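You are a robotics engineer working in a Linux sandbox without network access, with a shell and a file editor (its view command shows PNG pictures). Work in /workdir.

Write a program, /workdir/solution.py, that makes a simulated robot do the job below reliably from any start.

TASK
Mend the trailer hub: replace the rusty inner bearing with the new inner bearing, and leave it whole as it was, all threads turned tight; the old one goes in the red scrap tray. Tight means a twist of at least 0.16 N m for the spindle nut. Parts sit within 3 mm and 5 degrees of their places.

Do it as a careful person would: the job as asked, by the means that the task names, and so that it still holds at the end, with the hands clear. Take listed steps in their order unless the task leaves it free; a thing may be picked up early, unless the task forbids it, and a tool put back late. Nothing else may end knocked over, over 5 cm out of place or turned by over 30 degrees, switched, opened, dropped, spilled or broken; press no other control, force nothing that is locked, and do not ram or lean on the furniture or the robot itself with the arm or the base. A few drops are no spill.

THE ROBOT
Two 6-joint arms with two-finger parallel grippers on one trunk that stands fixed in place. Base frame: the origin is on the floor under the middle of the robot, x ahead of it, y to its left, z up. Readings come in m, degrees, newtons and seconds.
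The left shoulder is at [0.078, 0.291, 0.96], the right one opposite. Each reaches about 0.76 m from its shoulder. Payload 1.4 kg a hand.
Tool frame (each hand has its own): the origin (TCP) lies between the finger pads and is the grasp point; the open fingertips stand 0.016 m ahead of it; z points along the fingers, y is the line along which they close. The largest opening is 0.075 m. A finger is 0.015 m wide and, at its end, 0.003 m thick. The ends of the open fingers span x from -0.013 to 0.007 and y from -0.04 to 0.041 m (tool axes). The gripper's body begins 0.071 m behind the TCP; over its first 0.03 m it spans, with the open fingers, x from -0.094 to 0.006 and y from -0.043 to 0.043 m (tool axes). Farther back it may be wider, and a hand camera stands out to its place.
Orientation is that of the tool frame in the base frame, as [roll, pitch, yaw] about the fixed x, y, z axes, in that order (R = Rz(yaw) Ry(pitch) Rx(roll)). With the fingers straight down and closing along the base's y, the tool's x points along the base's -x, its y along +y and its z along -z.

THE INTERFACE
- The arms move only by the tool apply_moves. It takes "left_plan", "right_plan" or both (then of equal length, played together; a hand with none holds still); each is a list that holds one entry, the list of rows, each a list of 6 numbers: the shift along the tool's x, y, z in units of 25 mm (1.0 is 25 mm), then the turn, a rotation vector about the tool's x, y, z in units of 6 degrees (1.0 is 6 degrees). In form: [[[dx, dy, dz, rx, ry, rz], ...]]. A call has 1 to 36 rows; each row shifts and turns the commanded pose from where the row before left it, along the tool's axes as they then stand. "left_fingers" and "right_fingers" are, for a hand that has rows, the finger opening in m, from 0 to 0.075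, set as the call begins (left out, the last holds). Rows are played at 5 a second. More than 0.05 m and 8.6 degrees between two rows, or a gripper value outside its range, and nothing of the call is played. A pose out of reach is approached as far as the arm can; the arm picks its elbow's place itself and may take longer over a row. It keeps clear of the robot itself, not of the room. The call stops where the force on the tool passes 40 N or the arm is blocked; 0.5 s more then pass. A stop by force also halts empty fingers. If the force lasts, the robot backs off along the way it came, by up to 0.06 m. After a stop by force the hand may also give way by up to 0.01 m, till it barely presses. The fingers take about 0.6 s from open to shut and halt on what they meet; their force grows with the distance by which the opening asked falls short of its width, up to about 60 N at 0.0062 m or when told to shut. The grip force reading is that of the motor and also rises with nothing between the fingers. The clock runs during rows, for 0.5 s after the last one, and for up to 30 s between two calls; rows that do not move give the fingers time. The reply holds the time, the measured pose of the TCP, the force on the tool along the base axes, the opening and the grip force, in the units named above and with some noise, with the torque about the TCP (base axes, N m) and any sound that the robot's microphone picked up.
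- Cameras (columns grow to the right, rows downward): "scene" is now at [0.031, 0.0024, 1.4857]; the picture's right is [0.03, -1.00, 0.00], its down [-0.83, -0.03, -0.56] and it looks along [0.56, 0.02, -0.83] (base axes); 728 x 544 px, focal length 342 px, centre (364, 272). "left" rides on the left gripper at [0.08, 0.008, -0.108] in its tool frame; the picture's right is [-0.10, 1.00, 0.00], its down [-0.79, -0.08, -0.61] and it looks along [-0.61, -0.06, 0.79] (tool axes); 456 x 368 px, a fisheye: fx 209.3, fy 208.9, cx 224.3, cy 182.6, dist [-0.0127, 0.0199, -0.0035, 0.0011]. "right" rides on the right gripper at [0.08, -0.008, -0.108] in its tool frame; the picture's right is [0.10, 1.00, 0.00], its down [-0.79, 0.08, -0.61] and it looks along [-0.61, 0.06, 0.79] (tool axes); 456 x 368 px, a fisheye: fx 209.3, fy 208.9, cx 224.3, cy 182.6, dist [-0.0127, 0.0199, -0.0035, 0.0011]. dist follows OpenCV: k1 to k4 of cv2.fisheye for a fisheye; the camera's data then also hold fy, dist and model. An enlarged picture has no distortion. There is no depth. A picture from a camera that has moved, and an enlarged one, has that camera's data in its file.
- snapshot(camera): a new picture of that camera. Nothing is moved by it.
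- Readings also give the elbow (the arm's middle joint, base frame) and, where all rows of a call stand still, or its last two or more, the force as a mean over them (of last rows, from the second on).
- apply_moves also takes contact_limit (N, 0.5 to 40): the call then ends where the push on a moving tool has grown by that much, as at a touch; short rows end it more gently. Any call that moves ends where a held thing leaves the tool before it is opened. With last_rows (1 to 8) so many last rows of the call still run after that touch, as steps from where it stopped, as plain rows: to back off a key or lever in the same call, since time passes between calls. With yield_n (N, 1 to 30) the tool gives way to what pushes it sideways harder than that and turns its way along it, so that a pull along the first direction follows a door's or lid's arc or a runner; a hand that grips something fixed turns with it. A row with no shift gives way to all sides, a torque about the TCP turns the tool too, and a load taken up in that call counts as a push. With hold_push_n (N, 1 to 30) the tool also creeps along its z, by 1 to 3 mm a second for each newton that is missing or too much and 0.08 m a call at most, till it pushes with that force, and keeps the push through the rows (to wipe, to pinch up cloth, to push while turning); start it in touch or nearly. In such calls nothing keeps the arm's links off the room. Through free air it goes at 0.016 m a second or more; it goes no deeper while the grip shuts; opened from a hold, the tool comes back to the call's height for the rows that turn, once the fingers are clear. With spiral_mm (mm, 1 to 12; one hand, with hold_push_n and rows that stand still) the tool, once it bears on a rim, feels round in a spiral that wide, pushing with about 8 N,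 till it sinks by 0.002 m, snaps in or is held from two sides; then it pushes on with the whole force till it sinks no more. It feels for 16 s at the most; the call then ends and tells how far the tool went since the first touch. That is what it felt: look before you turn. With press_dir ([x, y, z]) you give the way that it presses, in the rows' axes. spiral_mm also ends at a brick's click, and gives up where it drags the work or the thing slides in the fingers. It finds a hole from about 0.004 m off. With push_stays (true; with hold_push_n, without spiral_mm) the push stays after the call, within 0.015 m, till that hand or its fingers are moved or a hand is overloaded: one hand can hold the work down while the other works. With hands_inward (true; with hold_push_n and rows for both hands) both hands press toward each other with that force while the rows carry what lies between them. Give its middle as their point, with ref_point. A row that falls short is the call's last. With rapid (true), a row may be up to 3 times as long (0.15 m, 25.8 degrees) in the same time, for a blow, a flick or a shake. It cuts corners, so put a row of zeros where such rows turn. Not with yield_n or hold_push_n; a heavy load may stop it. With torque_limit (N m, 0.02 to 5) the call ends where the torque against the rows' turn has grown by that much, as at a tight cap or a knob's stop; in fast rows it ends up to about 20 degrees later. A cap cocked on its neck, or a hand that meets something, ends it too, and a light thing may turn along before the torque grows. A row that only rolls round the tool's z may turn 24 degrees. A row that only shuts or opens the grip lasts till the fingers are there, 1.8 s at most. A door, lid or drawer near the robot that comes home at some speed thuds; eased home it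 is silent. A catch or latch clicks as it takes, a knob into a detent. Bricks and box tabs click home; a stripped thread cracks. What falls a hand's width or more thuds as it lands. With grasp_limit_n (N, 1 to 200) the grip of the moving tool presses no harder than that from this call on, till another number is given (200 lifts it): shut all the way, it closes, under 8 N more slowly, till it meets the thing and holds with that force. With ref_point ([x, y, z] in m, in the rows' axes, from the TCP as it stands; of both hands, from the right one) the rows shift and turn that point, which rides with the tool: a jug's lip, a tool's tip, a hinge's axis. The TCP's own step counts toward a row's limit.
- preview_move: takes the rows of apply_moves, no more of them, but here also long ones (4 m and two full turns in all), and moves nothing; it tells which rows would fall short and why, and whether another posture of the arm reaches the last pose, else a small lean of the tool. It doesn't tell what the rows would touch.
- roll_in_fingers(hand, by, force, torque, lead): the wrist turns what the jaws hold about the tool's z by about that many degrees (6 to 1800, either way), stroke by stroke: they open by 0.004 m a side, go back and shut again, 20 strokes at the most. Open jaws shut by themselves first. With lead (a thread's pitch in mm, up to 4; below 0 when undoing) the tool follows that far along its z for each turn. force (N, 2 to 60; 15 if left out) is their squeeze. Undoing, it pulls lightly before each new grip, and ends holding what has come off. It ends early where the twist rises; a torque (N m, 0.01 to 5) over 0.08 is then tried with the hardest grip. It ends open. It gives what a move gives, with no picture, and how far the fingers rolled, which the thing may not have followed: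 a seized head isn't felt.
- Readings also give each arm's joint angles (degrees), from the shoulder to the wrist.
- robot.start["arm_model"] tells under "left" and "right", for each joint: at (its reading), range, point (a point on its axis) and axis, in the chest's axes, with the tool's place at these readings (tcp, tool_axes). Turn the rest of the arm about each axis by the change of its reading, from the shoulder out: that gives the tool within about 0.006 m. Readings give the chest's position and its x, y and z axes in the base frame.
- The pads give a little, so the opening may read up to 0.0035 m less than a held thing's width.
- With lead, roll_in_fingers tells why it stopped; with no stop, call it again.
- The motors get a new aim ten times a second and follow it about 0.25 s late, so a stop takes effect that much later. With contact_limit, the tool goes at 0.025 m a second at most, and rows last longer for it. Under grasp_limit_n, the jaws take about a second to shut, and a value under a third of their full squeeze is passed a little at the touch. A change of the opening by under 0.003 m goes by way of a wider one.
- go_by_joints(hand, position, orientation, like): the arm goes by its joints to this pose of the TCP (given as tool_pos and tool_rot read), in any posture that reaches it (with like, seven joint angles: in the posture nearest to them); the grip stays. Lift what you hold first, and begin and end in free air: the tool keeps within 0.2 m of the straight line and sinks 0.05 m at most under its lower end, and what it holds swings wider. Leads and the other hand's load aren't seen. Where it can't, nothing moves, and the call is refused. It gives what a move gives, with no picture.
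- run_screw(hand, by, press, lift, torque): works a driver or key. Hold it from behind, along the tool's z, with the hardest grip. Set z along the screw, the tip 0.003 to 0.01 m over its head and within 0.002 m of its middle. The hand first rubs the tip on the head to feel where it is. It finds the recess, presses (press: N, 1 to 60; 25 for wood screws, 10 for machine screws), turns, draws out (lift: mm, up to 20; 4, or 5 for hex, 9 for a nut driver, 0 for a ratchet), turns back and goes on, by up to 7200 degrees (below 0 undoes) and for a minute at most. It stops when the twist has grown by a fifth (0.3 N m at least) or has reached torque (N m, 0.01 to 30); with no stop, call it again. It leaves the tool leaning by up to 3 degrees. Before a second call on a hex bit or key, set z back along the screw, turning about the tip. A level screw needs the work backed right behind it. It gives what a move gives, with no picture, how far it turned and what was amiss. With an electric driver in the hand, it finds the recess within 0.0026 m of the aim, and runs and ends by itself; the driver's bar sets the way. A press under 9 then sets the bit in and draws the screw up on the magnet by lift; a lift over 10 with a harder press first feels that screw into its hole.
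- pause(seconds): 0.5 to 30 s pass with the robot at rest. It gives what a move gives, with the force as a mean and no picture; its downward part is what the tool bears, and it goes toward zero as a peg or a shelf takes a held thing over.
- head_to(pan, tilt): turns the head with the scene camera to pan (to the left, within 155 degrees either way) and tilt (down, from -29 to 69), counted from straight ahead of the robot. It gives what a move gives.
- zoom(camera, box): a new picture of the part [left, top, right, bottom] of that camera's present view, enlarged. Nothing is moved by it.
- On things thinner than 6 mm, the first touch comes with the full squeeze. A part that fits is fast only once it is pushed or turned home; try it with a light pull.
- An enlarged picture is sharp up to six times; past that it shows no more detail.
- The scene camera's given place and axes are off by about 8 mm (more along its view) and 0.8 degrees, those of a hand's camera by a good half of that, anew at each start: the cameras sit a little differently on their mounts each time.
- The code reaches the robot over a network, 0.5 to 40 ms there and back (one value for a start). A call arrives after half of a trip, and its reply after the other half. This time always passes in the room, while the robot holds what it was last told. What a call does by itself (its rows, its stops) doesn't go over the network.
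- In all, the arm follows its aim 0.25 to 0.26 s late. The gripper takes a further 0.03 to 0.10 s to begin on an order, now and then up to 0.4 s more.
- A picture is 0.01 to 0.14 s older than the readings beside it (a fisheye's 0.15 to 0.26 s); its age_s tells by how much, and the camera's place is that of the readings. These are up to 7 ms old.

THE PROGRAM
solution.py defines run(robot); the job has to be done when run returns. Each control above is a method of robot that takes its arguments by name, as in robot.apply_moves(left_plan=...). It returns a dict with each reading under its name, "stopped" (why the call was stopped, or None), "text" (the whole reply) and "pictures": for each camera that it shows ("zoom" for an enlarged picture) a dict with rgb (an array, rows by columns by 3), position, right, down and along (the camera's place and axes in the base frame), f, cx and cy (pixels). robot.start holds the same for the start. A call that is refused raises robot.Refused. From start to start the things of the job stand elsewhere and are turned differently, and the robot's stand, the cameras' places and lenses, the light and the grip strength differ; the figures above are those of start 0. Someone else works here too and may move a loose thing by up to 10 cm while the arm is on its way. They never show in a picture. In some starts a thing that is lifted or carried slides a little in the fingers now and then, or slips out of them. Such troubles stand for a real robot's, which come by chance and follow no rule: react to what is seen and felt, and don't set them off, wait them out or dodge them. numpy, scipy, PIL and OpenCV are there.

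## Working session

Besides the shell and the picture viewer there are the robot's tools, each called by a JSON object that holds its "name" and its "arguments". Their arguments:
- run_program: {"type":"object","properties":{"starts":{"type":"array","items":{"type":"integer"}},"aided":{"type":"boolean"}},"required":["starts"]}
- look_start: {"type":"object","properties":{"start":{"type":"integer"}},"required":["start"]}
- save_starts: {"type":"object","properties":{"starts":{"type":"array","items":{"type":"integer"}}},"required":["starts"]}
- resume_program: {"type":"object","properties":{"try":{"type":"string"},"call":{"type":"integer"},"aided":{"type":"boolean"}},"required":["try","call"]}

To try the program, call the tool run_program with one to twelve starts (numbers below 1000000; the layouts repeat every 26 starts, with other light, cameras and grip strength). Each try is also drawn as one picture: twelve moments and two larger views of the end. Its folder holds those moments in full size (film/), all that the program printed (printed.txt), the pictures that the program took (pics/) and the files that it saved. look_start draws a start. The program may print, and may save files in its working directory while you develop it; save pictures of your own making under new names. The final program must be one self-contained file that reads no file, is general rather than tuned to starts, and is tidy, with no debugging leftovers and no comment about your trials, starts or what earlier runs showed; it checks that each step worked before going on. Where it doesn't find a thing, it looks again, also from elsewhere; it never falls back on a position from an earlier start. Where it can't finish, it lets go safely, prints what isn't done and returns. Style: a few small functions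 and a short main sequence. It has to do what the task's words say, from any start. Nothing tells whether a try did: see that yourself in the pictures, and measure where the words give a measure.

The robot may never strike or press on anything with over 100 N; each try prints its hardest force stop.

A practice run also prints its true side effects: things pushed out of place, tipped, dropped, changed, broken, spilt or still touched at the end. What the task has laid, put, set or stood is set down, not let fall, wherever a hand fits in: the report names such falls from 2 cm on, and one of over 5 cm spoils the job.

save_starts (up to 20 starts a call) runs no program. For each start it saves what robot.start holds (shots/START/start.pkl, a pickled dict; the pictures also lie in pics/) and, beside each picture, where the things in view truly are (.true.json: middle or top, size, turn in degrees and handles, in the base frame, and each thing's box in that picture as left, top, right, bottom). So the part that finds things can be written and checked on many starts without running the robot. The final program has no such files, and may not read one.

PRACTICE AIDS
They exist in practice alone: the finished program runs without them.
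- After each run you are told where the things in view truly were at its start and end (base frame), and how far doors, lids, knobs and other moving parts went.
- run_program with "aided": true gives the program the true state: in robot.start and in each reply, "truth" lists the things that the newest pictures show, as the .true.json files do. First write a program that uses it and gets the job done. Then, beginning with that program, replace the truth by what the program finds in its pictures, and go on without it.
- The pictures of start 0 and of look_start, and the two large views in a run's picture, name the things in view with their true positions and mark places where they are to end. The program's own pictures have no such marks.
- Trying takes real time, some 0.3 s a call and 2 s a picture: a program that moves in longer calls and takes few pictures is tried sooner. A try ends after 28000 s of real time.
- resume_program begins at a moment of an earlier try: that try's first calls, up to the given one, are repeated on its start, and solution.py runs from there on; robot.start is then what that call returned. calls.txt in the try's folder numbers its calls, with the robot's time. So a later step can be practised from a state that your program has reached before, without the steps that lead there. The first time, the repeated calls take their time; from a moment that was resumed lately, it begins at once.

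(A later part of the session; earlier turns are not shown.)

```bash
cd /workdir; grep -v ODD runs/021_start6/log.txt | cut -c1-200; grep ODD runs/021_start6/log.txt | cut -c1-200 | awk '{$1="";print}' | cut -c1-30 | sort | uniq -c
```

```text
   2.4 #1 l 9r [261.2 469.6 999.1] yaw -0 tilt [0.  0.2] lag [ 1.2 -0.3 -0.9] F [-0.1  0.5  1.1] Tz 0.04 w 0.075 0.1 
   4.7 #2 r 9r [ 299.6 -380.8  999.5] yaw 0 tilt [0.1 0.4] lag [-0.3 -0.7 -0.5] F [-2.4 -0.2 -1.2] Tz 0.0 w 0.075 0.0 
   5.9       see new beari 0.85 [ -45.4 -158.2   16.9] yaw -0 tilt [-0.7 -0. ] |  | err [-1.4 -0.2 -1.1] y50.0 t0 0.0s
   5.9       see new beari 0.30 [-140.2 -243.4   16.8] yaw 0 tilt [ 0.3 -0. ] |  | err [-96.2 -85.4  -1.2] y50.0 t0 0.0s
   5.9       see new beari 0.26 [-140.5 -339.    17.2] yaw 0 tilt [ 0.4 -0.4] |  | err [ -96.5 -181.    -0.8] y50.0 t0 0.0s
   5.9       see new beari 0.26 [ -59.8 -156.4   16.5] yaw 0 tilt [ 0.  -0.1] |  | err [-15.8   1.6  -1.5] y50.0 t0 0.0s
   5.9       see new beari 0.87 [ -45.8 -158.2   17.5] yaw 0 tilt [-0.7  0.3] |  | err [-1.8 -0.2 -0.5] y50.0 t0 0.0s
   5.9       see new beari 0.31 [-140.2 -242.6   18.8] yaw -0 tilt [-0.1 -0.2] |  | err [-96.2 -84.6   0.8] y50.0 t0 0.0s
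   5.9       see new beari 0.25 [ -58.2 -156.7   18.5] yaw 0 tilt [ 1.4 -0.4] |  | err [-14.2   1.3   0.5] y50.0 t0 0.0s
   5.9       see new beari 0.30 [137.4 146.5   7.2] yaw -0 tilt [0.2 0.3] |  | err [181.4 304.5 -10.8] y50.0 t0 0.0s
   5.9       see new beari 0.36 [193.9 222.9   7.7] yaw 0 tilt [-0.1  0. ] |  | err [237.9 380.9 -10.3] y50.0 t0 0.0s
   5.9       see new beari 0.30 [134.7 105.9  10.9] yaw -0 tilt [-1.6 -0.1] |  | err [178.7 263.9  -7.1] y50.0 t0 0.0s
   5.9       see new beari 0.31 [135.8  87.9  10.9] yaw 0 tilt [-1.   0.4] |  | err [179.8 245.9  -7.1] y50.0 t0 0.0s
   5.9       see new beari 0.29 [136.1 133.7   9. ] yaw -0 tilt [-0.2 -0. ] |  | err [180.1 291.7  -9. ] y50.0 t0 0.0s
   9.6 #9 l 8r [-58.4 218.  131. ] yaw -0 tilt [-0.5 -0.1] lag [ 2.6 -2.3  0.1] F [-2.1 -0.3 -1. ] Tz -0.03 w 0.075 0.0 
   9.6       look  [-9.8  5.3 -1.1] [-0.2 -0.4 -5.1]
  10.9 #11 l 3r [-61.6 221.5 101.3] yaw -0 tilt [ 0.7 -0.2] lag [ 1.3 -0.9  1.4] F [-4.3  0.2 -0.2] Tz 0.01 w 0.075 0.0 
  10.9       look  [ 3.   3.  -5.2] [ 0.3  0.1 -0.4]
  10.9 === CARRY dust cap [  0.   0. 120.] yaw -21 tilt [0. 0.] -> [-35. 275.  53.] yaw 13 tilt [0. 0.] lean 20 previews 4 call 19
  14.0 #20 l 11r [ -2.2  -0.7 150.7] yaw -21 tilt [-0.4  0.2] lag [-1.  -1.6  0.8] F [-2.9  0.7 -0.3] Tz 0.01 w 0.075 0.1 
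  14.0       see dust cap 0.76 [ -1.4   0.5 120.7] yaw -21 tilt [-0.2  0.1] | look  [ 0.4  0.1 -1.5] [ 1.6 -0.3 -0.1] | err [-1.4  0.5  0.7] y-90.0 t0 0.1s
  15.2 #23 l 2r [ -0.9   1.4 132.8] yaw -21 tilt [ 0.2 -0.4] lag [-0.5 -0.7  0.9] F [ 1.3 -1.7  0.2] Tz 0.0 w 0.075 0.0 
  15.2       see dust cap 0.75 [ -1.4   0.4 121.2] yaw -21 tilt [-0.1  0. ] | look  [ 0.4 -0.   1.2] [-0.  -0.2  0.1] | err [-1.4  0.4  1.2] y-90.0 t0 0.1s
  16.5 #26 l 3r [ -2.    0.7 120.4] yaw -21 tilt [ 0.1 -0. ] lag [-1.1 -0.4  0.1] F [-0.2  0.1  0.2] Tz 0.01 w 0.075 0.0 
  16.5       see dust cap 0.70 [ -1.4   0.4 120.5] yaw -21 tilt [-0.1  0. ] | look  [ 0.2  0.7 -1.6] [0.1 0.  0.1] | err [-1.4  0.4  0.5] y-90.0 t0 0.1s
  17.6 #29 l 2r [  0.2   0.  121.5] yaw -21 tilt [-0.1  0.4] lag [ 0.5 -0.7  1.1] F [-1.6  0.3  0.7] Tz 0.04 w 0.075 0.1 
  17.6       see dust cap 0.66 [ -1.5   0.4 120.6] yaw -21 tilt [-0. -0.] | look  [-0.3 -0.5  0.3] [ 0.  -0.1  0. ] | err [-1.5  0.4  0.6] y-90.0 t0 0.1s
  18.8 #32 l 2r [ -2.9   0.1 118.7] yaw -21 tilt [ 0.1 -0.1] lag [-0.9 -1.  -0.7] F [ 2.4 -2.  -0.6] Tz 0.03 w 0.075 0.0 
  18.8       see dust cap 0.74 [ -1.4   0.4 120.5] yaw -21 tilt [-0.1  0. ] | look  [ 0.7  1.2 -0.5] [-0.1  0.1  0. ] | err [-1.4  0.4  0.5] y-90.0 t0 0.1s
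  19.9 #35 l 2r [ -0.3  -0.2 121.9] yaw -21 tilt [-0.2  0.1] lag [ 0.3 -1.6  0.7] F [-2.1  0.9  0.1] Tz 0.02 w 0.075 0.0 
  19.9       see dust cap 0.68 [ -1.5   0.4 120.6] yaw -21 tilt [-0.1  0. ] | look  [-0.2  0.7  0.5] [0.  0.  0.1] | err [-1.5  0.4  0.6] y-90.0 t0 0.1s
  21.6 #38 l 1r [ -1.1   1.2 121.8] yaw -21 tilt [0.2 0. ] lag [-0.4 -0.9  0.1] F [-3.7  1.6 -0.2] Tz 0.0 w 0.0541 29.7 {'grasp_limit_n': 30}
  23.1    HEARD pop
  23.1 #39 l 5r [ -0.8   0.7 132.2] yaw -21 tilt [ 0.1 -0. ] lag [-1.2 -0.1 -1.5] F [ 1.7 -1.3 -1.8] Tz 0.03 w 0.0541 30.4 
  24.5 #40 l 4r [  1.1   0.1 176.7] yaw -21 tilt [-0.2  0.2] lag [-0.1  0.   0.1] F [-3.2  1.8 -1.2] Tz 0.0 w 0.0541 30.2 
  24.5       see dust cap 0.78 [  1.3  -0.6 175.8] yaw -21 tilt [-0.7  0.4] | look  [ 0.4 -0.8 -0.1] [ 0.  -0.  -0.1] | err [-1.7  0.4  0.8] y-90.0 t1 0.1s
  28.0 #43 l 14r [-35.9 275.1  74.1] yaw 13 tilt [-0.  -0.3] lag [-1.1  0.1 -0.8] F [-1.  -0.6 -0.8] Tz 0.03 w 0.0541 29.8 
  28.0       see dust cap 0.81 [-36.1 274.4  73. ] yaw 13 tilt [0.6 0.3] | look  [-0.3 -0.8 -0.9] [-0.6  0.6 -0. ] | err [ 1.9  1.4 -2. ] y-56.0 t1 0.1s
  30.3    STOP stopped in row 6 (left hand): the force on the tool changed 
  30.3 #46 l 6r [-33.9 275.5  51.2] yaw 13 tilt [0.1 0.1] lag [0. 0. 0.] F [-0.6  0.2  0.2] Tz -0.01 w 0.0541 30.5 {'contact_limit': 4}
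  30.3       see dust cap 0.83 [-33.4 274.9  51.5] yaw 13 tilt [0.  0.1] | look  [ 0.6 -0.5  0.3] [ 0.  -0.  -0.2] | err [ 1.6  1.9 -1.5] y-56.0 t0 0.1s
  31.5 #49 l 1r [-32.  274.7  51.9] yaw 13 tilt [-0.2  0.2] lag [ 1.4 -0.2  0.4] F [ 0.  -0.4  1.2] Tz 0.01 w 0.0733 0.1 
  31.5       see dust cap 0.87 [-33.6 275.1  51.2] yaw 13 tilt [-0.2  0.1] | look  [-0.2  0.7 -0. ] [0.  0.1 0.1] | err [ 1.4  2.1 -1.8] y-56.0 t0 0.1s
  31.5 === CARRY nut lock [  0.   0. 116.] yaw -21 tilt [0. 0.] -> [-130.  255.   12.] yaw 13 tilt [0. 0.] lean 17 previews 2 call 53
  34.9 #54 l 13r [ -3.7  -2.3 113.9] yaw -21 tilt [-0.   0.1] lag [-2.3 -2.5 -1.7] F [ 0.6 -0.7  0.7] Tz 0.01 w 0.0451 0.1 
  34.9       see nut lock 0.73 [ -2.2   0.6 117.4] yaw -21 tilt [ 0.2 -0.1] | look  [-0.9 -0.1  0.6] [ 0.4 -0.5  0.1] | err [-2.2  0.6  1.4] y-90.0 t0 0.1s
  36.0 #57 l 2r [ -1.    0.4 130.5] yaw -21 tilt [-0.3 -0.3] lag [-1.1 -2.8 -0.1] F [ 2.7 -2.1 -0.3] Tz 0.0 w 0.0451 0.1 
  36.0       see nut lock 0.76 [ -2.5   0.9 117.9] yaw -21 tilt [-0.4  0. ] | look  [-0.1 -0.4 -0.3] [-0.  -0.1 -0.1] | err [-2.5  0.9  1.9] y-90.0 t0 0.1s
  37.3 #60 l 3r [ -2.5   1.9 117.6] yaw -21 tilt [0.3 0.1] lag [-1.1 -1.7 -0.4] F [ 2.4 -0.3  0.5] Tz 0.01 w 0.0451 0.1 
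  37.3       see nut lock 0.70 [ -3.   1. 118.] yaw -21 tilt [-0.8  0.1] | look  [-0.1 -0.2  0.1] [-0.  -0.  -0.1] | err [-3.  1.  2.] y-90.0 t0 0.1s
  39.1 #63 l 1r [ -2.4   1.4 118.2] yaw -21 tilt [0.5 0.4] lag [-0.9 -1.9  0.1] F [-4.8  1.   0.3] Tz 0.03 w 0.0257 28.7 {'grasp_limit_n': 30}
  40.6    HEARD pop
  40.6 #64 l 5r [  0.7  -0.3 132. ] yaw -22 tilt [-0.4  0.1] lag [-0.3 -2.2  1.9] F [-4.2  2.1 -1.4] Tz -0.02 w 0.0257 28.8 
  41.5 #65 l 2r [  0.1  -0.  133.9] yaw -21 tilt [ 0.  -0.1] lag [-0.2 -2.2  1.7] F [-3.1  1.  -0.2] Tz 0.04 w 0.0257 29.2 
  41.5       see nut lock 0.77 [  1.2   1.5 133.2] yaw -21 tilt [-0.6 -0.5] | look  [0.6 1.7 0.6] [-0.1 -0.   0.3] | err [-1.8  0.5  1.2] y-90.0 t1 0.1s
  45.1 #68 l 14r [-130.4  255.6   31.7] yaw 13 tilt [ 0.3 -0.2] lag [-0.5 -1.7 -0.6] F [ 1.7  1.1 -1.2] Tz 0.03 w 0.0257 28.6 
  45.1       see nut lock 0.79 [-132.   252.7   31.9] yaw 13 tilt [0.5 0.3] | look  [-1.3 -2.7  0.2] [-0.5  0.5 -0.3] | err [-1.  -0.3 -0.1] y-55.0 t1 0.1s
  47.2    STOP stopped in row 6 (left hand): the force on the tool changed 
  47.2 #71 l 6r [-130.1  255.2   11.7] yaw 13 tilt [-0.2  0.1] lag [0. 0. 0.] F [1.3 0.  2.5] Tz 0.05 w 0.0257 29.4 {'contact_limit': 4}
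  47.2       see nut lock 0.81 [-129.8  254.2   12.5] yaw 13 tilt [-0.2  0.2] | look  [ 0.3 -0.9  0.8] [-0.2 -0.  -0.2] | err [-1.8  0.2  0.5] y-56.0 t0 0.1s
  48.4 #74 l 1r [-129.7  254.1   12.6] yaw 13 tilt [-0.2  0.2] lag [ 0.1 -0.1  0.1] F [-0.1  0.5 -0.5] Tz -0.01 w 0.0449 0.1 
  48.4       see nut lock 0.85 [-130.   253.9   12.9] yaw 13 tilt [-0.1  0.3] | look  [-0.2 -0.1  0.2] [-0.  -0.1 -0. ] | err [-2.  -0.1  0.9] y-56.0 t0 0.1s
  53.7 #77 l 23r [  1.5   1.2 130.3] yaw -90 tilt [ 0.1 -0.1] lag [ 1.6  1.1 -0.1] F [ 0.7 -0.1 -0.6] Tz 0.03 w 0.0477 0.0 
  54.8 #79 l 2r [  1.5  -0.3 125.1] yaw -90 tilt [-0.1  0.4] lag [3.  0.8 0.4] F [-0.6  0.1  0.8] Tz 0.03 w 0.0477 0.0 
  56.4 #81 l 5r [ -1.4  -0.8 122.7] yaw -60 tilt [ 0.2 -0.4] lag [ 1.6 -0.  -1.3] F [ 3.  -1.7  0.6] Tz 0.02 w 0.0477 0.1 
  58.0 #83 l 5r [ -0.   -0.1 125.7] yaw -30 tilt [0.1 0.2] lag [ 1.6 -0.1 -0.1] F [-1.3  1.3 -0.3] Tz -0.02 w 0.0477 0.1 
  59.6 #85 l 5r [  0.5   0.4 124.3] yaw -0 tilt [-0.3  0.3] lag [ 2.1  0.3 -0.3] F [-2.8  1.4  0. ] Tz -0.04 w 0.0477 0.1 
  61.3 #87 l 5r [  0.2  -0.3 124.4] yaw 30 tilt [-0.1 -0.1] lag [ 2.3 -0.  -0.4] F [-3.   1.6 -1. ] Tz -0.01 w 0.0477 0.1 
  65.3 #89 l 17r [ -8.8   1.1 122.6] yaw -91 tilt [ 3.3 -2.9] lag [ 2.2  0.3 -0. ] F [-3.5  1.1 -0.4] Tz 0.02 w 0.0477 0.2 
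  66.6 #90 l 4r [ -9.4   1.4 101.6] yaw -91 tilt [ 3.5 -2.9] lag [ 1.6  0.6 -1. ] F [ 1.4 -0.7  1.3] Tz -0.02 w 0.0477 0.1 
  68.2 #91 l 1r [ -7.1   1.4 102.2] yaw -91 tilt [ 2.8 -2.9] lag [ 3.8  0.6 -0.4] F [-3.2  0.  -1.1] Tz 0.03 w 0.0295 24.4 {'grasp_limit_n': 25}
  72.1 #92 l 17r [  2.6   0.5 104.4] yaw 30 tilt [-0.2 -0. ] lag [ 4.9  0.7 -1.7] F [ 0.2  2.2 -4.1] Tz -0.08 w 0.0295 24.6 
  72.1       nut (array([  0. ,   0. , 104.5]), 30.0, 0)
  73.1 #94 l 1r [  1.   -0.4 105.6] yaw 30 tilt [ 0.1 -0.3] lag [ 3.3 -0.2 -0.5] F [-1.   0.7 -0.6] Tz -0.01 w 0.0484 0.0 
  77.0 #95 l 17r [ -9.3   0.6 103.3] yaw -91 tilt [ 3.2 -3. ] lag [ 1.7 -0.2  0.7] F [-1.2  0.9  1.3] Tz 0.05 w 0.0484 0.2 
  78.5 #96 l 1r [ -7.3   0.7 102.1] yaw -91 tilt [ 2.7 -2.9] lag [ 3.6 -0.1 -0.5] F [-1.9 -0.4  0.2] Tz -0.01 w 0.0295 23.5 {'grasp_limit_n': 25}
  82.5 #97 l 17r [  2.9   0.5 104.2] yaw 30 tilt [-0.4  0. ] lag [ 5.1  0.7 -1.9] F [-0.9  1.4 -3.6] Tz -0.04 w 0.0295 23.9 
  82.5       nut (array([  0. ,   0. , 104.5]), 150.0, 0)
  83.5 #99 l 1r [  0.3   0.2 105. ] yaw 30 tilt [-0.1 -0.5] lag [ 2.6  0.3 -1.1] F [-0.4  0.2 -0.7] Tz -0.02 w 0.0475 0.1 
  87.4 #100 l 17r [ -9.    2.  103.4] yaw -91 tilt [ 3.  -3.3] lag [2.  1.2 0.9] F [-3.4  0.1  0. ] Tz 0.03 w 0.0475 0.1 
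  88.9 #101 l 1r [ -7.1   1.6 102.4] yaw -91 tilt [ 2.8 -3. ] lag [ 3.8  0.8 -0.2] F [ 3.9 -1.5  2. ] Tz 0.01 w 0.0295 25.5 {'grasp_limit_n': 25}
  92.9 #102 l 17r [  2.5   0.6 104.6] yaw 29 tilt [-0.5 -0. ] lag [ 4.7  0.8 -1.5] F [-0.1  1.9 -5.4] Tz -0.02 w 0.0295 24.4 
  92.9       nut (array([  0. ,   0. , 105.5]), -90.0, 0)
  93.8 #104 l 1r [  0.7   1.  106.5] yaw 30 tilt [ 0.2 -0.3] lag [3.  1.1 0.4] F [-3.1  2.3 -0.2] Tz -0.01 w 0.0484 0.0 
  97.8 #105 l 17r [ -8.8   1.4 104.2] yaw -91 tilt [ 3.  -3.2] lag [2.2 0.6 1.6] F [-3.2  0.6 -0.9] Tz 0.01 w 0.0484 0.1 
  99.3 #106 l 1r [ -7.5   1.6 104.3] yaw -91 tilt [ 3.  -3.2] lag [3.5 0.8 1.7] F [ 2.6 -0.4  1.8] Tz -0.04 w 0.0295 25.1 {'grasp_limit_n': 25}
 103.2 #107 l 17r [  2.1   0.6 106. ] yaw 30 tilt [-0.6  0. ] lag [ 4.3  0.8 -0.1] F [-0.5  1.1 -1.2] Tz -0.06 w 0.0295 24.4 
 103.2       nut (array([  0. ,   0. , 105.5]), 30.0, 0)
 104.2 #109 l 1r [ -0.5   0.9 106.5] yaw 30 tilt [ 0.2 -0.4] lag [1.8 1.  0.4] F [-4.1  3.4 -0.5] Tz -0.05 w 0.0484 0.1 
 108.2 #110 l 17r [ -9.2   1.8 103.8] yaw -91 tilt [ 3.2 -3.1] lag [1.8 1.  1.2] F [-5.7  0.6 -0.6] Tz 0.01 w 0.0484 0.1 
 109.7 #111 l 1r [ -7.1   1.8 102.5] yaw -91 tilt [ 2.7 -3. ] lag [ 3.8  1.  -0.1] F [-0.8  0.1  0.2] Tz 0.04 w 0.0295 23.8 {'grasp_limit_n': 25}
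 113.6 #112 l 17r [  2.1   0.4 104.6] yaw 30 tilt [-0.2 -0. ] lag [ 4.4  0.6 -1.5] F [-1.3  2.6 -2.1] Tz -0.06 w 0.0295 22.7 
 113.6       nut (array([  0. ,   0. , 106.5]), 150.0, 0)
 114.6 #114 l 1r [  1.2   0.7 106.4] yaw 30 tilt [ 0.1 -0.3] lag [3.5 0.8 0.3] F [-2.   1.3  0.3] Tz -0.02 w 0.0475 0.0 
 118.6 #115 l 17r [-10.    2.6 103.4] yaw -91 tilt [ 3.3 -3.2] lag [1.  1.8 0.8] F [ 6.  -1.5 -0.3] Tz 0.03 w 0.0475 0.1 
 120.1 #116 l 1r [ -7.1   2.8 103.2] yaw -91 tilt [ 3.  -2.9] lag [3.8 2.  0.6] F [ 4.1 -2.1 -0.1] Tz 0.01 w 0.0295 24.7 {'grasp_limit_n': 25}
 124.0 #117 l 17r [  1.6   0.2 105.1] yaw 30 tilt [-0.2 -0. ] lag [ 3.9  0.4 -1. ] F [-1.6  2.6 -5. ] Tz -0.07 w 0.0295 24.6 
 124.0       nut (array([  0. ,   0. , 106.5]), -90.0, 0)
 125.0 #119 l 1r [  0.4   0.2 107. ] yaw 30 tilt [ 0.1 -0.2] lag [2.7 0.3 0.9] F [-2.5  1.4 -0.7] Tz -0.03 w 0.0484 0.1 
 128.9 #120 l 17r [ -9.3   2.7 103.1] yaw -91 tilt [ 3.3 -3.3] lag [1.7 1.9 0.6] F [2.4 0.  0.6] Tz 0.02 w 0.0484 0.0 
 130.5 #121 l 1r [ -7.2   2.4 103.3] yaw -91 tilt [ 2.9 -3. ] lag [3.7 1.6 0.7] F [ 3.5 -2.5  0.4] Tz 0.01 w 0.0295 24.7 {'grasp_limit_n': 25}
 134.4 #122 l 17r [  1.6   0.4 105.6] yaw 30 tilt [-0.   0.2] lag [ 3.9  0.6 -0.5] F [ 4.3 -0.6 -1.5] Tz -0.07 w 0.0295 24.1 
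 134.4       nut (array([  0. ,   0. , 107.5]), 30.0, 0)
 135.4 #124 l 1r [ -0.1   0.7 106.9] yaw 30 tilt [ 0.3 -0.1] lag [2.3 0.9 0.9] F [0.3 0.2 0.1] Tz 0.0 w 0.0484 0.1 
 139.3 #125 l 17r [ -9.    3.1 104.3] yaw -91 tilt [ 3.4 -3.3] lag [2.  2.3 1.8] F [-3.8  0.5 -0.3] Tz 0.01 w 0.0484 0.0 
 140.9 #126 l 1r [ -8.    2.3 104.2] yaw -91 tilt [ 3.1 -3.1] lag [3.  1.5 1.6] F [-3.6  1.3  1. ] Tz -0.01 w 0.0295 24.6 {'grasp_limit_n': 25}
 144.8 #127 l 17r [  1.1   0.2 106.5] yaw 30 tilt [-0.   0.1] lag [3.4 0.4 0.4] F [-2.6  3.  -1.6] Tz -0.06 w 0.0295 23.5 
 144.8       nut (array([  0. ,   0. , 107.5]), 150.0, 0)
 145.8 #129 l 1r [ -0.    0.8 105.5] yaw 30 tilt [ 0.1 -0.2] lag [ 2.3  1.  -0.6] F [ 2.1 -1.2  0.4] Tz -0.01 w 0.0475 0.1 
 149.7 #130 l 17r [ -9.8   3.  103.9] yaw -91 tilt [ 3. -3.] lag [1.1 2.2 1.3] F [-2.6  0.3 -0.5] Tz 0.02 w 0.0475 0.2 
 151.3 #131 l 1r [ -7.3   3.2 103.7] yaw -91 tilt [ 2.7 -3. ] lag [3.6 2.4 1.1] F [-1.5 -0.2 -0.6] Tz 0.0 w 0.0295 24.3 {'grasp_limit_n': 25}
 155.2 #132 l 17r [  1.2   0.5 106.5] yaw 30 tilt [-0.2  0.3] lag [3.5 0.7 0.4] F [ 6.3 -2.5 -0.3] Tz -0.1 w 0.0295 24.1 
 155.2       nut (array([  0. ,   0. , 108.5]), -90.0, 0)
 156.2 #134 l 1r [ -0.1   0.9 107. ] yaw 30 tilt [0.2 0.1] lag [2.2 1.1 1. ] F [-1.2  1.1  0. ] Tz -0.05 w 0.0475 0.0 
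 160.1 #135 l 17r [ -9.4   3.3 104.9] yaw -91 tilt [ 3.4 -3.1] lag [1.6 2.5 2.3] F [-3.8  1.   0.1] Tz -0.02 w 0.0475 0.0 
 161.8 #136 l 1r [ -7.6   3.3 104.1] yaw -91 tilt [ 3.  -3.3] lag [3.4 2.5 1.6] F [-0.3  0.3  0.2] Tz 0.03 w 0.0297 25.8 {'grasp_limit_n': 25}
 165.8 #137 l 17r [  0.7   0.1 106. ] yaw 30 tilt [0.1 0.3] lag [3.  0.3 0. ] F [-2.9  1.5 -2.2] Tz -0.05 w 0.0295 25.3 
 165.8       nut (array([  0. ,   0. , 108.5]), 30.0, 0)
 166.8 #139 l 1r [  0.4   0.5 106.2] yaw 30 tilt [0.1 0.3] lag [2.7 0.7 0.2] F [ 0.2  0.5 -0.1] Tz 0.0 w 0.0475 0.1 
 170.7 #140 l 17r [ -9.6   3.7 104.2] yaw -91 tilt [ 3.3 -3.1] lag [1.4 2.9 1.6] F [-2.8  0.9 -0.1] Tz 0.02 w 0.0475 0.1 
 172.4 #141 l 1r [ -7.5   3.8 104.3] yaw -91 tilt [ 2.7 -2.9] lag [3.4 3.  1.7] F [ 4.2 -1.3  2.4] Tz -0.01 w 0.0297 24.1 {'grasp_limit_n': 25}
 176.4 #142 l 17r [  0.3   0.2 106.4] yaw 30 tilt [-0.1  0.2] lag [2.6 0.4 0.3] F [-0.2  0.5 -2.2] Tz -0.04 w 0.0297 24.8 
 176.4       nut (array([  0. ,   0. , 109.5]), 150.0, 0)
 177.5 #144 l 1r [  0.7   1.9 108. ] yaw 30 tilt [ 0.1 -0.1] lag [3.  2.1 1.9] F [ 3.7 -1.7 -0.3] Tz -0.01 w 0.0475 0.0 
 181.5 #145 l 17r [ -9.2   3.9 104.7] yaw -91 tilt [ 3.3 -2.9] lag [1.8 3.1 2.1] F [-3.2  0.9 -0.1] Tz 0.01 w 0.0475 0.1 
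< truncated lines 127-206 >
...3] | look  [-0.5 -1.   0.3] [ 0.   0.1 -0.1] | err [ 0.3 -0.   0.4] y-90.0 t0 0.0s
 250.8 #238 l 1r [-1.3 -0.1 89.7] yaw -21 tilt [0.3 0. ] lag [ 2.4  1.6 -0.9] F [-2.8  1.5  0. ] Tz -0.02 w 0.0403 29.6 {'grasp_limit_n': 30}
 252.4 #239 l 5r [-0.9  0.5 99.9] yaw -21 tilt [ 0.4 -0.1] lag [ 1.5  2.  -2.7] F [-0.2  0.3 -2.7] Tz 0.04 w 0.0403 29.5 
 253.7 #240 l 4r [ -0.3  -0.5 146.1] yaw -21 tilt [-0.2  0.2] lag [ 1.2  1.6 -1.6] F [-3.6  0.9 -2.5] Tz 0.03 w 0.0403 30.0 
 253.7       see outer bea 0.90 [ -0.5   0.3 147. ] yaw -21 tilt [-0.5  0.1] | look  [-0.4  0.8 -0.1] [0.1 0.  0.1] | err [-0.5  0.3 -0. ] y-90.0 t0 0.1s
 256.5 #243 l 10r [-132.3   98.7   45.3] yaw -13 tilt [ 0.1 -0.2] lag [-1.   0.2 -1.3] F [ 1.8 -1.  -1. ] Tz 0.0 w 0.0403 30.1 
 256.5       see outer bea 0.91 [-132.6   96.3   45.4] yaw -13 tilt [-0.   0.1] | look  [-0.6 -2.3  0.3] [-0.2 -0.1 -0.1] | err [-0.6 -0.7 -0.6] y-82.0 t1 0.1s
 258.8    STOP stopped in row 6 (left hand): the force on the tool changed 
 258.8 #246 l 6r [-129.9  100.    21.6] yaw -13 tilt [-0.   0.1] lag [0. 0. 0.] F [-2.3  0.5 -1.2] Tz -0.01 w 0.0403 29.9 {'contact_limit': 4}
 258.8       see outer bea 0.95 [-128.1  100.    22.4] yaw -13 tilt [-0.4  0.1] | look  [1.9 0.  0.7] [-0.1 -0.   0.2] | err [ 0.9 -1.  -0.6] y-82.0 t0 0.2s
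 260.0 #249 l 1r [-126.7  100.1   23. ] yaw -13 tilt [-0.4  0.2] lag [1.4 0.1 0.6] F [-0.9 -0.7  0.2] Tz 0.0 w 0.0592 0.0 
 260.0       see outer bea 0.95 [-128.1  100.    22.5] yaw -13 tilt [-0.4  0.1] | look  [-0.3 -0.4 -0.2] [ 0.   0.  -0.1] | err [ 0.9 -1.  -0.5] y-82.0 t0 0.0s
 260.0 === CARRY hub [ 0.  0. 76.] yaw 0 tilt [0. 0.] -> [  0. 160.  53.] yaw -0 tilt [0. 0.] lean 20 previews 4 call 255
 262.8 #256 l 10r [ -0.6  -1.2 115.3] yaw -0 tilt [-0.   0.4] lag [ 0.8 -1.1  1.6] F [-2.9  1.4  0.5] Tz -0.02 w 0.0733 0.0 
 262.8       see hub 0.62 [-1.3  0.3 77.4] yaw -0 tilt [-0.3 -0.1] | look  [-1.5  3.4 -0. ] [0.6 0.6 0.1] | err [-0.3 -0.7  1.4] y-90.0 t0 2.5s
 266.4 #259 l 2r [-1.4  0.3 90.5] yaw 0 tilt [ 0.  -0.1] lag [ 0.7 -1.1  2.7] F [ 2.  -0.8  0.3] Tz 0.01 w 0.0733 0.0 
 266.4       see hub 0.56 [-0.9  0.3 77.5] yaw -0 tilt [-0.3  0.1] | look  [ 0.5  0.3 -0.2] [0.1 0.1 0.1] | err [ 0.1 -0.7  1.5] y-90.0 t0 0.1s
 267.7 #262 l 3r [ 0.   1.  78.1] yaw 0 tilt [ 0.  -0.1] lag [ 1.6 -0.4  3.3] F [ 0.7 -0.1  0.5] Tz 0.01 w 0.0733 0.1 
 267.7       see hub 0.57 [-1.3  0.4 77. ] yaw -0 tilt [-0.2  0.1] | look  [-0.6 -0.5 -0.2] [ 0.1  0.  -0.1] | err [-0.3 -0.6  1. ] y-90.0 t0 0.1s
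 269.5 #265 l 1r [-1.7  0.7 76.7] yaw 0 tilt [-0.2 -0.1] lag [ 0.5 -0.2  2.1] F [-0.2 -0.4  0.8] Tz 0.01 w 0.0546 50.8 {'grasp_limit_n': 60}
 271.1 #266 l 5r [-0.9  1.2 82.9] yaw 0 tilt [ 0.3 -0.3] lag [-0.3  0.9 -3.7] F [-2.8  0.  -6.4] Tz -0.01 w 0.0546 50.8 
 272.8 #267 l 6r [ -3.    2.2 175.5] yaw 0 tilt [ 1.2 -0.6] lag [-3.3  3.1 -3.2] F [-3.6  0.7 -7.2] Tz 0.0 w 0.0546 51.4 
 272.8       see hub 0.56 [ -3.3   1.2 175. ] yaw 0 tilt [ 1.  -0.6] | look  [-0.4 -1.  -1.4] [-0.1  0.1 -0.1] | err [ 0.7 -0.8  1. ] y-90.0 t1 0.2s
 275.9 #270 l 11r [ -2.4 160.2  73.8] yaw -0 tilt [0.5 0.3] lag [-5.7  3.3 -6.9] F [ 4.   0.2 -6. ] Tz 0.05 w 0.0546 51.0 
 275.9       see hub 0.60 [ -2.1 161.5  74.2] yaw -0 tilt [0.4 0.6] | look  [0.3 1.3 0.4] [-0.  -0.1  0.4] | err [0.9 1.5 1.2] y-90.0 t1 0.2s
 278.1    STOP stopped in row 6 (left hand): the force on the tool changed 
 278.1 #273 l 6r [ -0.6 158.3  52.9] yaw -0 tilt [0.1 0. ] lag [0. 0. 0.] F [ 0.1 -0.2  0.3] Tz 0.01 w 0.0546 50.9 {'contact_limit': 4}
 278.1       see hub 0.61 [ -0.2 156.5  54. ] yaw -1 tilt [-0.4  0.3] | look  [ 0.4 -1.7  1.1] [-0.3 -0.3 -0.2] | err [-0.2 -0.5  1. ] y-90.0 t0 0.1s
 279.3 #276 l 1r [  0. 156.  54.] yaw -1 tilt [-0.4  0.2] lag [ 0.2 -0.5  0. ] F [-0.8 -0.3 -0.5] Tz 0.02 w 0.0726 0.1 
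 279.3       see hub 0.66 [ -0.1 156.4  53.5] yaw -1 tilt [-0.3 -0. ] | look  [-0.   0.4  0. ] [-0.  0.  0.] | err [-0.1 -0.6  0.5] y-90.0 t0 0.1s
 279.3 === CARRY rusty bearing [ 0.  0. 50.] yaw -21 tilt [0. 0.] -> [-105. -293.   22.] yaw -53 tilt [0. 0.] lean 32 previews 12 call 290
 282.4 #291 l 10r [ -0.8  -0.2 110.1] yaw -21 tilt [0.1 0.3] lag [-0.7 -0.7  2.4] F [ 1.2 -0.6  0.9] Tz -0.03 w 0.0627 0.0 
 282.4       see rusty bea 0.55 [-1.2  0.3 51.1] yaw -21 tilt [0.1 0. ] | look  [ 1.1 -0.4  0. ] [ 1.3 -0.8  0.2] | err [-0.2  0.3  1.1] y-89.0 t0 0.2s
 283.8 #294 l 3r [-0.8  1.1 61.7] yaw -21 tilt [-0.1 -0.3] lag [-0.3  0.   1.1] F [ 0.3 -0.7  0.8] Tz 0.03 w 0.0627 0.1 
 283.8       see rusty bea 0.52 [-1.4  0.2 50.7] yaw -21 tilt [0. 0.] | look  [-0.2  0.8 -0.4] [ 0.1 -0.2  0.2] | err [-0.4  0.2  0.7] y-89.0 t0 0.1s
 285.1 #297 l 3r [-2.1  0.9 51.2] yaw -21 tilt [ 0.2 -0.1] lag [-1.   0.6  1.6] F [-1.1  0.5  0. ] Tz 0.03 w 0.0627 0.0 
 285.1       see rusty bea 0.53 [-1.3  0.2 50.6] yaw -21 tilt [ 0.1 -0. ] | look  [ 0.   0.1 -0.3] [-0.  -0.  -0.1] | err [-0.3  0.2  0.6] y-89.0 t0 0.1s
 286.8 #300 l 1r [-0.8  0.3 50.6] yaw -21 tilt [-0.1  0.1] lag [0.3 0.  1.2] F [0.4 0.  2.9] Tz 0.02 w 0.0442 26.9 {'grasp_limit_n': 30}
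 289.1 #301 l 5r [-0.3 -0.1 62.2] yaw -21 tilt [ 0.5 -0.2] lag [ 0.  -0.1  0.8] F [-1.4  1.  -0.6] Tz -0.04 w 0.0396 27.5 
 290.2    STOP stopped in row 3 (left hand): the held thing left the tool; 
 290.2 #302 l 5r [ 3.3 -1.4 93.2] yaw -21 tilt [-0.8  0.5] lag [0. 0. 0.] F [0.3 0.3 8.3] Tz 0.03 w 0.0216 26.3 
 290.2 PRINT the rusty bearing slipped from the fingers
 294.6 #303 l 19r [-282.   359.7  251.5] yaw 0 tilt [ 0.7 -0.5] lag [-1.4  2.   1.3] F [-1.2 -0.4 -0.9] Tz -0.03 w 0.0744 0.1 
 294.6       see rusty bea 0.31 [-149.2 -242.    19. ] yaw 0 tilt [ 0.2 -0.6] |  | err [-149.2 -242.   -31. ] y-81.0 t0 0.0s
 294.6       see rusty bea 0.26 [-10.8 -11.2  33.2] yaw -0 tilt [-0.2 -0.3] |  | err [-10.8 -11.2 -16.8] y-81.0 t0 0.0s
 294.6       see rusty bea 0.28 [-139.4 -340.6   16.3] yaw 0 tilt [ 1.3 -0.1] |  | err [-139.4 -340.6  -33.7] y-81.0 t0 0.0s
 294.6       see rusty bea 0.27 [-76.7 -57.   34.6] yaw -0 tilt [-0.7 -0.2] |  | err [-76.7 -57.  -15.4] y-81.0 t0 0.0s
 294.6       see rusty bea 0.52 [11.9  2.7 33. ] yaw -0 tilt [-2.2 -0. ] |  | err [ 11.9   2.7 -17. ] y-81.0 t0 0.0s
 294.6       see rusty bea 0.44 [-13.5  -3.3  30.9] yaw -0 tilt [0.1 0.1] |  | err [-13.5  -3.3 -19.1] y-81.0 t0 0.0s
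 294.6       see rusty bea 0.53 [-1.1 -0.  49.9] yaw -0 tilt [-0.3 -0. ] |  | err [-1.1 -0.  -0.1] y-81.0 t0 0.0s
 294.6       see rusty bea 0.59 [-135.9  172.2   19.4] yaw -0 tilt [-0.3 -1.5] |  | err [-135.9  172.2  -30.6] y-81.0 t0 0.0s
 294.6       see rusty bea 0.59 [-137.9  246.7   16.4] yaw -0 tilt [0.1 0.6] |  | err [-137.9  246.7  -33.6] y-81.0 t0 0.0s
 294.6       see rusty bea 0.59 [-135.7  172.2   19.1] yaw -0 tilt [-0.4 -1.4] |  | err [-135.7  172.2  -30.9] y-81.0 t0 0.0s
 294.6       see rusty bea 0.35 [194.5 221.    7.3] yaw -0 tilt [-0.1 -0.2] |  | err [194.5 221.  -42.7] y-81.0 t0 0.0s
 294.6       see rusty bea 0.31 [137.6 147.2   6.7] yaw -0 tilt [0.7 0.1] |  | err [137.6 147.2 -43.3] y-81.0 t0 0.0s
 294.6 === CARRY rusty bearing [-137.9  246.7   16.4] yaw 12 tilt [0. 0.] -> [-105. -293.   22.] yaw -53 tilt [0. 0.] lean 32 previews 12 call 319
 299.9 #320 l 14r [-140.1  245.5   37.6] yaw 11 tilt [0.4 0.2] lag [-3.7  0.9 -2.7] F [-0.2 -0.5  0.1] Tz -0.03 w 0.0631 0.2 
 299.9       see rusty bea 0.23 [-147.6  249.    18. ] yaw 12 tilt [-0.4  0.4] | look  [ 0.1 -0.1 -0.5] [-0.6  0.8 -0.2] | err [-147.6  249.   -32. ] y-81.0 t0 0.1s
 299.9 PRINT the rusty bearing is not where it was
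 303.4 #323 l 14r [-277.9  358.1  251.7] yaw 1 tilt [-0.5 -0.3] lag [-1.5  1.5 -0.8] F [-0.3  0.  -1. ] Tz 0.03 w 0.075 0.0 
 303.4       see rusty bea 0.29 [-138.5 -242.7   18.4] yaw 0 tilt [ 0.3 -0.7] |  | err [-138.5 -242.7  -31.6] y-81.0 t0 0.0s
 303.4       see rusty bea 0.27 [-140.1 -339.5   17.7] yaw -0 tilt [0.1 0. ] |  | err [-140.1 -339.5  -32.3] y-81.0 t0 0.0s
 303.4       see rusty bea 0.25 [-10.5 -13.2  32.3] yaw -0 tilt [-0.6 -0.3] |  | err [-10.5 -13.2 -17.7] y-81.0 t0 0.0s
 303.4       see rusty bea 0.27 [-77. -57.  34.] yaw 0 tilt [ 0.6 -0.5] |  | err [-77. -57. -16.] y-81.0 t0 0.0s
 303.4       see rusty bea 0.44 [-14.2  -5.4  32.5] yaw -0 tilt [0.8 0.7] |  | err [-14.2  -5.4 -17.5] y-81.0 t0 0.0s
 303.4       see rusty bea 0.51 [11.4  2.6 33.4] yaw -0 tilt [-1.6 -0.2] |  | err [ 11.4   2.6 -16.6] y-81.0 t0 0.0s
 303.4       see rusty bea 0.52 [-1.1 -0.1 50. ] yaw -0 tilt [-0.5 -0. ] |  | err [-1.1 -0.1 -0. ] y-81.0 t0 0.0s
 303.4       see rusty bea 0.58 [-135.9  172.2   19.2] yaw -0 tilt [-0.1 -1.6] |  | err [-135.9  172.2  -30.8] y-81.0 t0 0.0s
 303.4       see rusty bea 0.61 [-137.   247.1   16.7] yaw -0 tilt [-0.9 -0.8] |  | err [-137.   247.1  -33.3] y-81.0 t0 0.0s
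 303.4       see rusty bea 0.59 [-135.7  172.2   19.1] yaw -0 tilt [-0.1 -1.4] |  | err [-135.7  172.2  -30.9] y-81.0 t0 0.0s
 303.4       see rusty bea 0.38 [194.3 222.5   8.2] yaw 0 tilt [ 0.6 -0.2] |  | err [194.3 222.5 -41.8] y-81.0 t0 0.0s
 303.4       see rusty bea 0.30 [138.3 128.9   7. ] yaw -0 tilt [-0.1 -0.3] |  | err [138.3 128.9 -43. ] y-81.0 t0 0.0s
 303.4 === CARRY rusty bearing [-137.   247.1   16.7] yaw 12 tilt [0. 0.] -> [-105. -293.   22.] yaw -53 tilt [0. 0.] lean 32 previews 12 call 339
 308.9 #340 l 14r [-138.2  246.3   40.6] yaw 12 tilt [0.3 0.1] lag [-2.7  0.8 -2.1] F [-0.2 -0.2  1.5] Tz -0.02 w 0.0629 0.1 
 308.9       see rusty bea 0.22 [-150.1  254.4   19.2] yaw 12 tilt [ 0.1 -0.2] | look  [-0.8  1.   0.6] [0.  0.3 0.1] | err [-150.1  254.4  -30.8] y-81.0 t0 0.1s
 308.9 PRINT the rusty bearing is not where it was
 311.7 #343 l 10r [-277.1  359.   252.3] yaw 0 tilt [ 0. -0.] lag [ 1.2  1.4 -0.1] F [-1.6 -1.2 -1. ] Tz 0.04 w 0.0748 0.1 
 311.7       see rusty bea 0.31 [-139.5 -243.3   18. ] yaw 0 tilt [-0.   0.4] |  | err [-139.5 -243.3  -32. ] y-81.0 t0 0.0s
 311.7       see rusty bea 0.25 [-140.  -340.6   19.1] yaw -0 tilt [0.7 0.1] |  | err [-140.  -340.6  -30.9] y-81.0 t0 0.0s
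 311.7       see rusty bea 0.25 [-10.8 -11.   32. ] yaw 0 tilt [ 0.3 -0.3] |  | err [-10.8 -11.  -18. ] y-81.0 t0 0.0s
 311.7       see rusty bea 0.24 [ 190.4 -115.3   10.5] yaw -0 tilt [0.2 0. ] |  | err [ 190.4 -115.3  -39.5] y-81.0 t0 0.0s
 311.7       see rusty bea 0.47 [-14.1  -4.3  31.4] yaw -0 tilt [1.3 0.3] |  | err [-14.1  -4.3 -18.6] y-81.0 t0 0.0s
 311.7       see rusty bea 0.51 [11.7  2.7 33.2] yaw -0 tilt [-2.  -0.3] |  | err [ 11.7   2.7 -16.8] y-81.0 t0 0.0s
 311.7       see rusty bea 0.52 [-0.8 -0.  49.5] yaw -0 tilt [-0.5 -0.3] |  | err [-0.8 -0.  -0.5] y-81.0 t0 0.0s
 311.7       see rusty bea 0.59 [-135.6  172.2   18.9] yaw -0 tilt [-0.2 -1.5] |  | err [-135.6  172.2  -31.1] y-81.0 t0 0.0s
 311.7       see rusty bea 0.60 [-138.   246.9   16.5] yaw -0 tilt [-0.3 -0.2] |  | err [-138.   246.9  -33.5] y-81.0 t0 0.0s
 311.7       see rusty bea 0.59 [-135.8  172.1   19.4] yaw -0 tilt [-0.2 -1.6] |  | err [-135.8  172.1  -30.6] y-81.0 t0 0.0s
 311.7       see rusty bea 0.36 [194.7 222.7   7.6] yaw 0 tilt [ 0.1 -0.5] |  | err [194.7 222.7 -42.4] y-81.0 t0 0.0s
 311.7       see rusty bea 0.30 [137.3 148.9   7.5] yaw 0 tilt [-0.1  0.1] |  | err [137.3 148.9 -42.5] y-81.0 t0 0.0s
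 311.7 === CARRY rusty bearing [-138.   246.9   16.5] yaw 12 tilt [0. 0.] -> [-105. -293.   22.] yaw -53 tilt [0. 0.] lean 29 previews 10 call 357
 316.9 #358 l 14r [-140.6  247.    40.7] yaw 11 tilt [0.3 0.4] lag [-1.3  1.4 -1.3] F [0.  1.2 1. ] Tz -0.03 w 0.0629 0.1 
 316.9       see rusty bea 0.21 [-143.5  249.4   16.4] yaw 12 tilt [-0.5 -0.8] | look  [-0.  -1.3 -0. ] [-0.2 -0.1 -0.2] | err [-143.5  249.4  -33.6] y-81.0 t0 0.1s
 316.9 PRINT the rusty bearing is not where it was
 320.5 #361 l 14r [-280.   359.6  250. ] yaw 0 tilt [-0.2 -0.3] lag [-0.4  3.8 -1.6] F [-1.7 -1.2 -0.9] Tz 0.03 w 0.0748 0.0 
 320.5       see rusty bea 0.32 [-139.2 -340.3   16.8] yaw -0 tilt [-0.2 -0.2] |  | err [-139.2 -340.3  -33.2] y-81.0 t0 0.0s
 320.5       see rusty bea 0.28 [-149.1 -242.8   19.7] yaw 0 tilt [-0.4  0. ] |  | err [-149.1 -242.8  -30.3] y-81.0 t0 0.0s
 320.5       see rusty bea 0.26 [-11.3 -13.4  33.8] yaw -0 tilt [-0.3 -0.1] |  | err [-11.3 -13.4 -16.2] y-81.0 t0 0.0s
 320.5       see rusty bea 0.28 [-77.  -57.2  33.9] yaw 0 tilt [ 0.4 -0.3] |  | err [-77.  -57.2 -16.1] y-81.0 t0 0.0s
 320.5       see rusty bea 0.49 [-13.9   1.5  31. ] yaw 0 tilt [ 2.  -0.7] |  | err [-13.9   1.5 -19. ] y-81.0 t0 0.0s
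 320.5       see rusty bea 0.52 [11.7  2.7 33.1] yaw -0 tilt [-1.8 -0.1] |  | err [ 11.7   2.7 -16.9] y-81.0 t0 0.0s
 320.5       see rusty bea 0.47 [-14.   -3.7  31.9] yaw 0 tilt [-0.3  0. ] |  | err [-14.   -3.7 -18.1] y-81.0 t0 0.0s
 320.5       see rusty bea 0.52 [-1.  -0.1 49.7] yaw -0 tilt [-0.3 -0.2] |  | err [-1.  -0.1 -0.3] y-81.0 t0 0.0s
 320.5       see rusty bea 0.61 [-137.1  247.5   16.6] yaw -0 tilt [-0.2 -0.2] |  | err [-137.1  247.5  -33.4] y-81.0 t0 0.0s
 320.5       see rusty bea 0.58 [-136.2  172.    19.7] yaw -0 tilt [-0.3 -1.5] |  | err [-136.2  172.   -30.3] y-81.0 t0 0.0s
 320.5       see rusty bea 0.35 [194.6 223.2   7.6] yaw 0 tilt [-0.1  0.6] |  | err [194.6 223.2 -42.4] y-81.0 t0 0.0s
 320.5       see rusty bea 0.31 [137.5 146.8   7.3] yaw 0 tilt [ 0.3 -0.6] |  | err [137.5 146.8 -42.7] y-81.0 t0 0.0s
 320.5 PRINT Not finished: the rusty bearing keeps going astray
     88  ODD apply_moves {"left joints
      1  ODD apply_moves {"right joint
     52  ODD apply_moves {'left_mean f
     41  ODD preview_move {'every row 
     87  ODD snapshot {'taken': ''}
      2  ODD zoom {'1.37 times; it has
      1  ODD zoom {'1.38 times; it has
      1  ODD zoom {'1.42 times; it has
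      1  ODD zoom {'1.45 times; it has
      1  ODD zoom {'1.51 times; it has
      1  ODD zoom {'1.55 times; it has
      1  ODD zoom {'3.30 times; it has
      1  ODD zoom {'3.59 times; it has
      2  ODD zoom {'3.61 times; it has
      1  ODD zoom {'3.85 times; it has
      1  ODD zoom {'3.87 times; it has
      1  ODD zoom {'3.88 times; it has
      1  ODD zoom {'3.90 times; it has
      1  ODD zoom {'3.92 times; it has
     18  ODD zoom {'4.00 times; it has
      1  ODD zoom {'4.10 times; it has
      1  ODD zoom {'4.14 times; it has
      3  ODD zoom {'4.17 times; it has
      1  ODD zoom {'4.22 times; it has
      1  ODD zoom {'4.52 times; it has
      1  ODD zoom {'4.71 times; it has
      1  ODD zoom {'4.74 times; it has
      1  ODD zoom {'4.78 times; it has
      1  ODD zoom {'4.79 times; it has
      1  ODD zoom {'5.08 times; it has
      1  ODD zoom {'5.25 times; it has
      1  ODD zoom {'5.26 times; it has
      2  ODD zoom {'5.28 times; it has
      1  ODD zoom {'5.36 times; it has
      1  ODD zoom {'5.39 times; it has
      3  ODD zoom {'5.43 times; it has
      1  ODD zoom {'5.69 times; it has
      1  ODD zoom {'5.71 times; it has
      1  ODD zoom {'5.72 times; it has
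      1  ODD zoom {'5.73 times; it has
      2  ODD zoom {'5.74 times; it has
      1  ODD zoom {'5.75 times; it has
      7  ODD zoom {'5.79 times; it has
      2  ODD zoom {'5.80 times; it has
      3  ODD zoom {'5.81 times; it has
```

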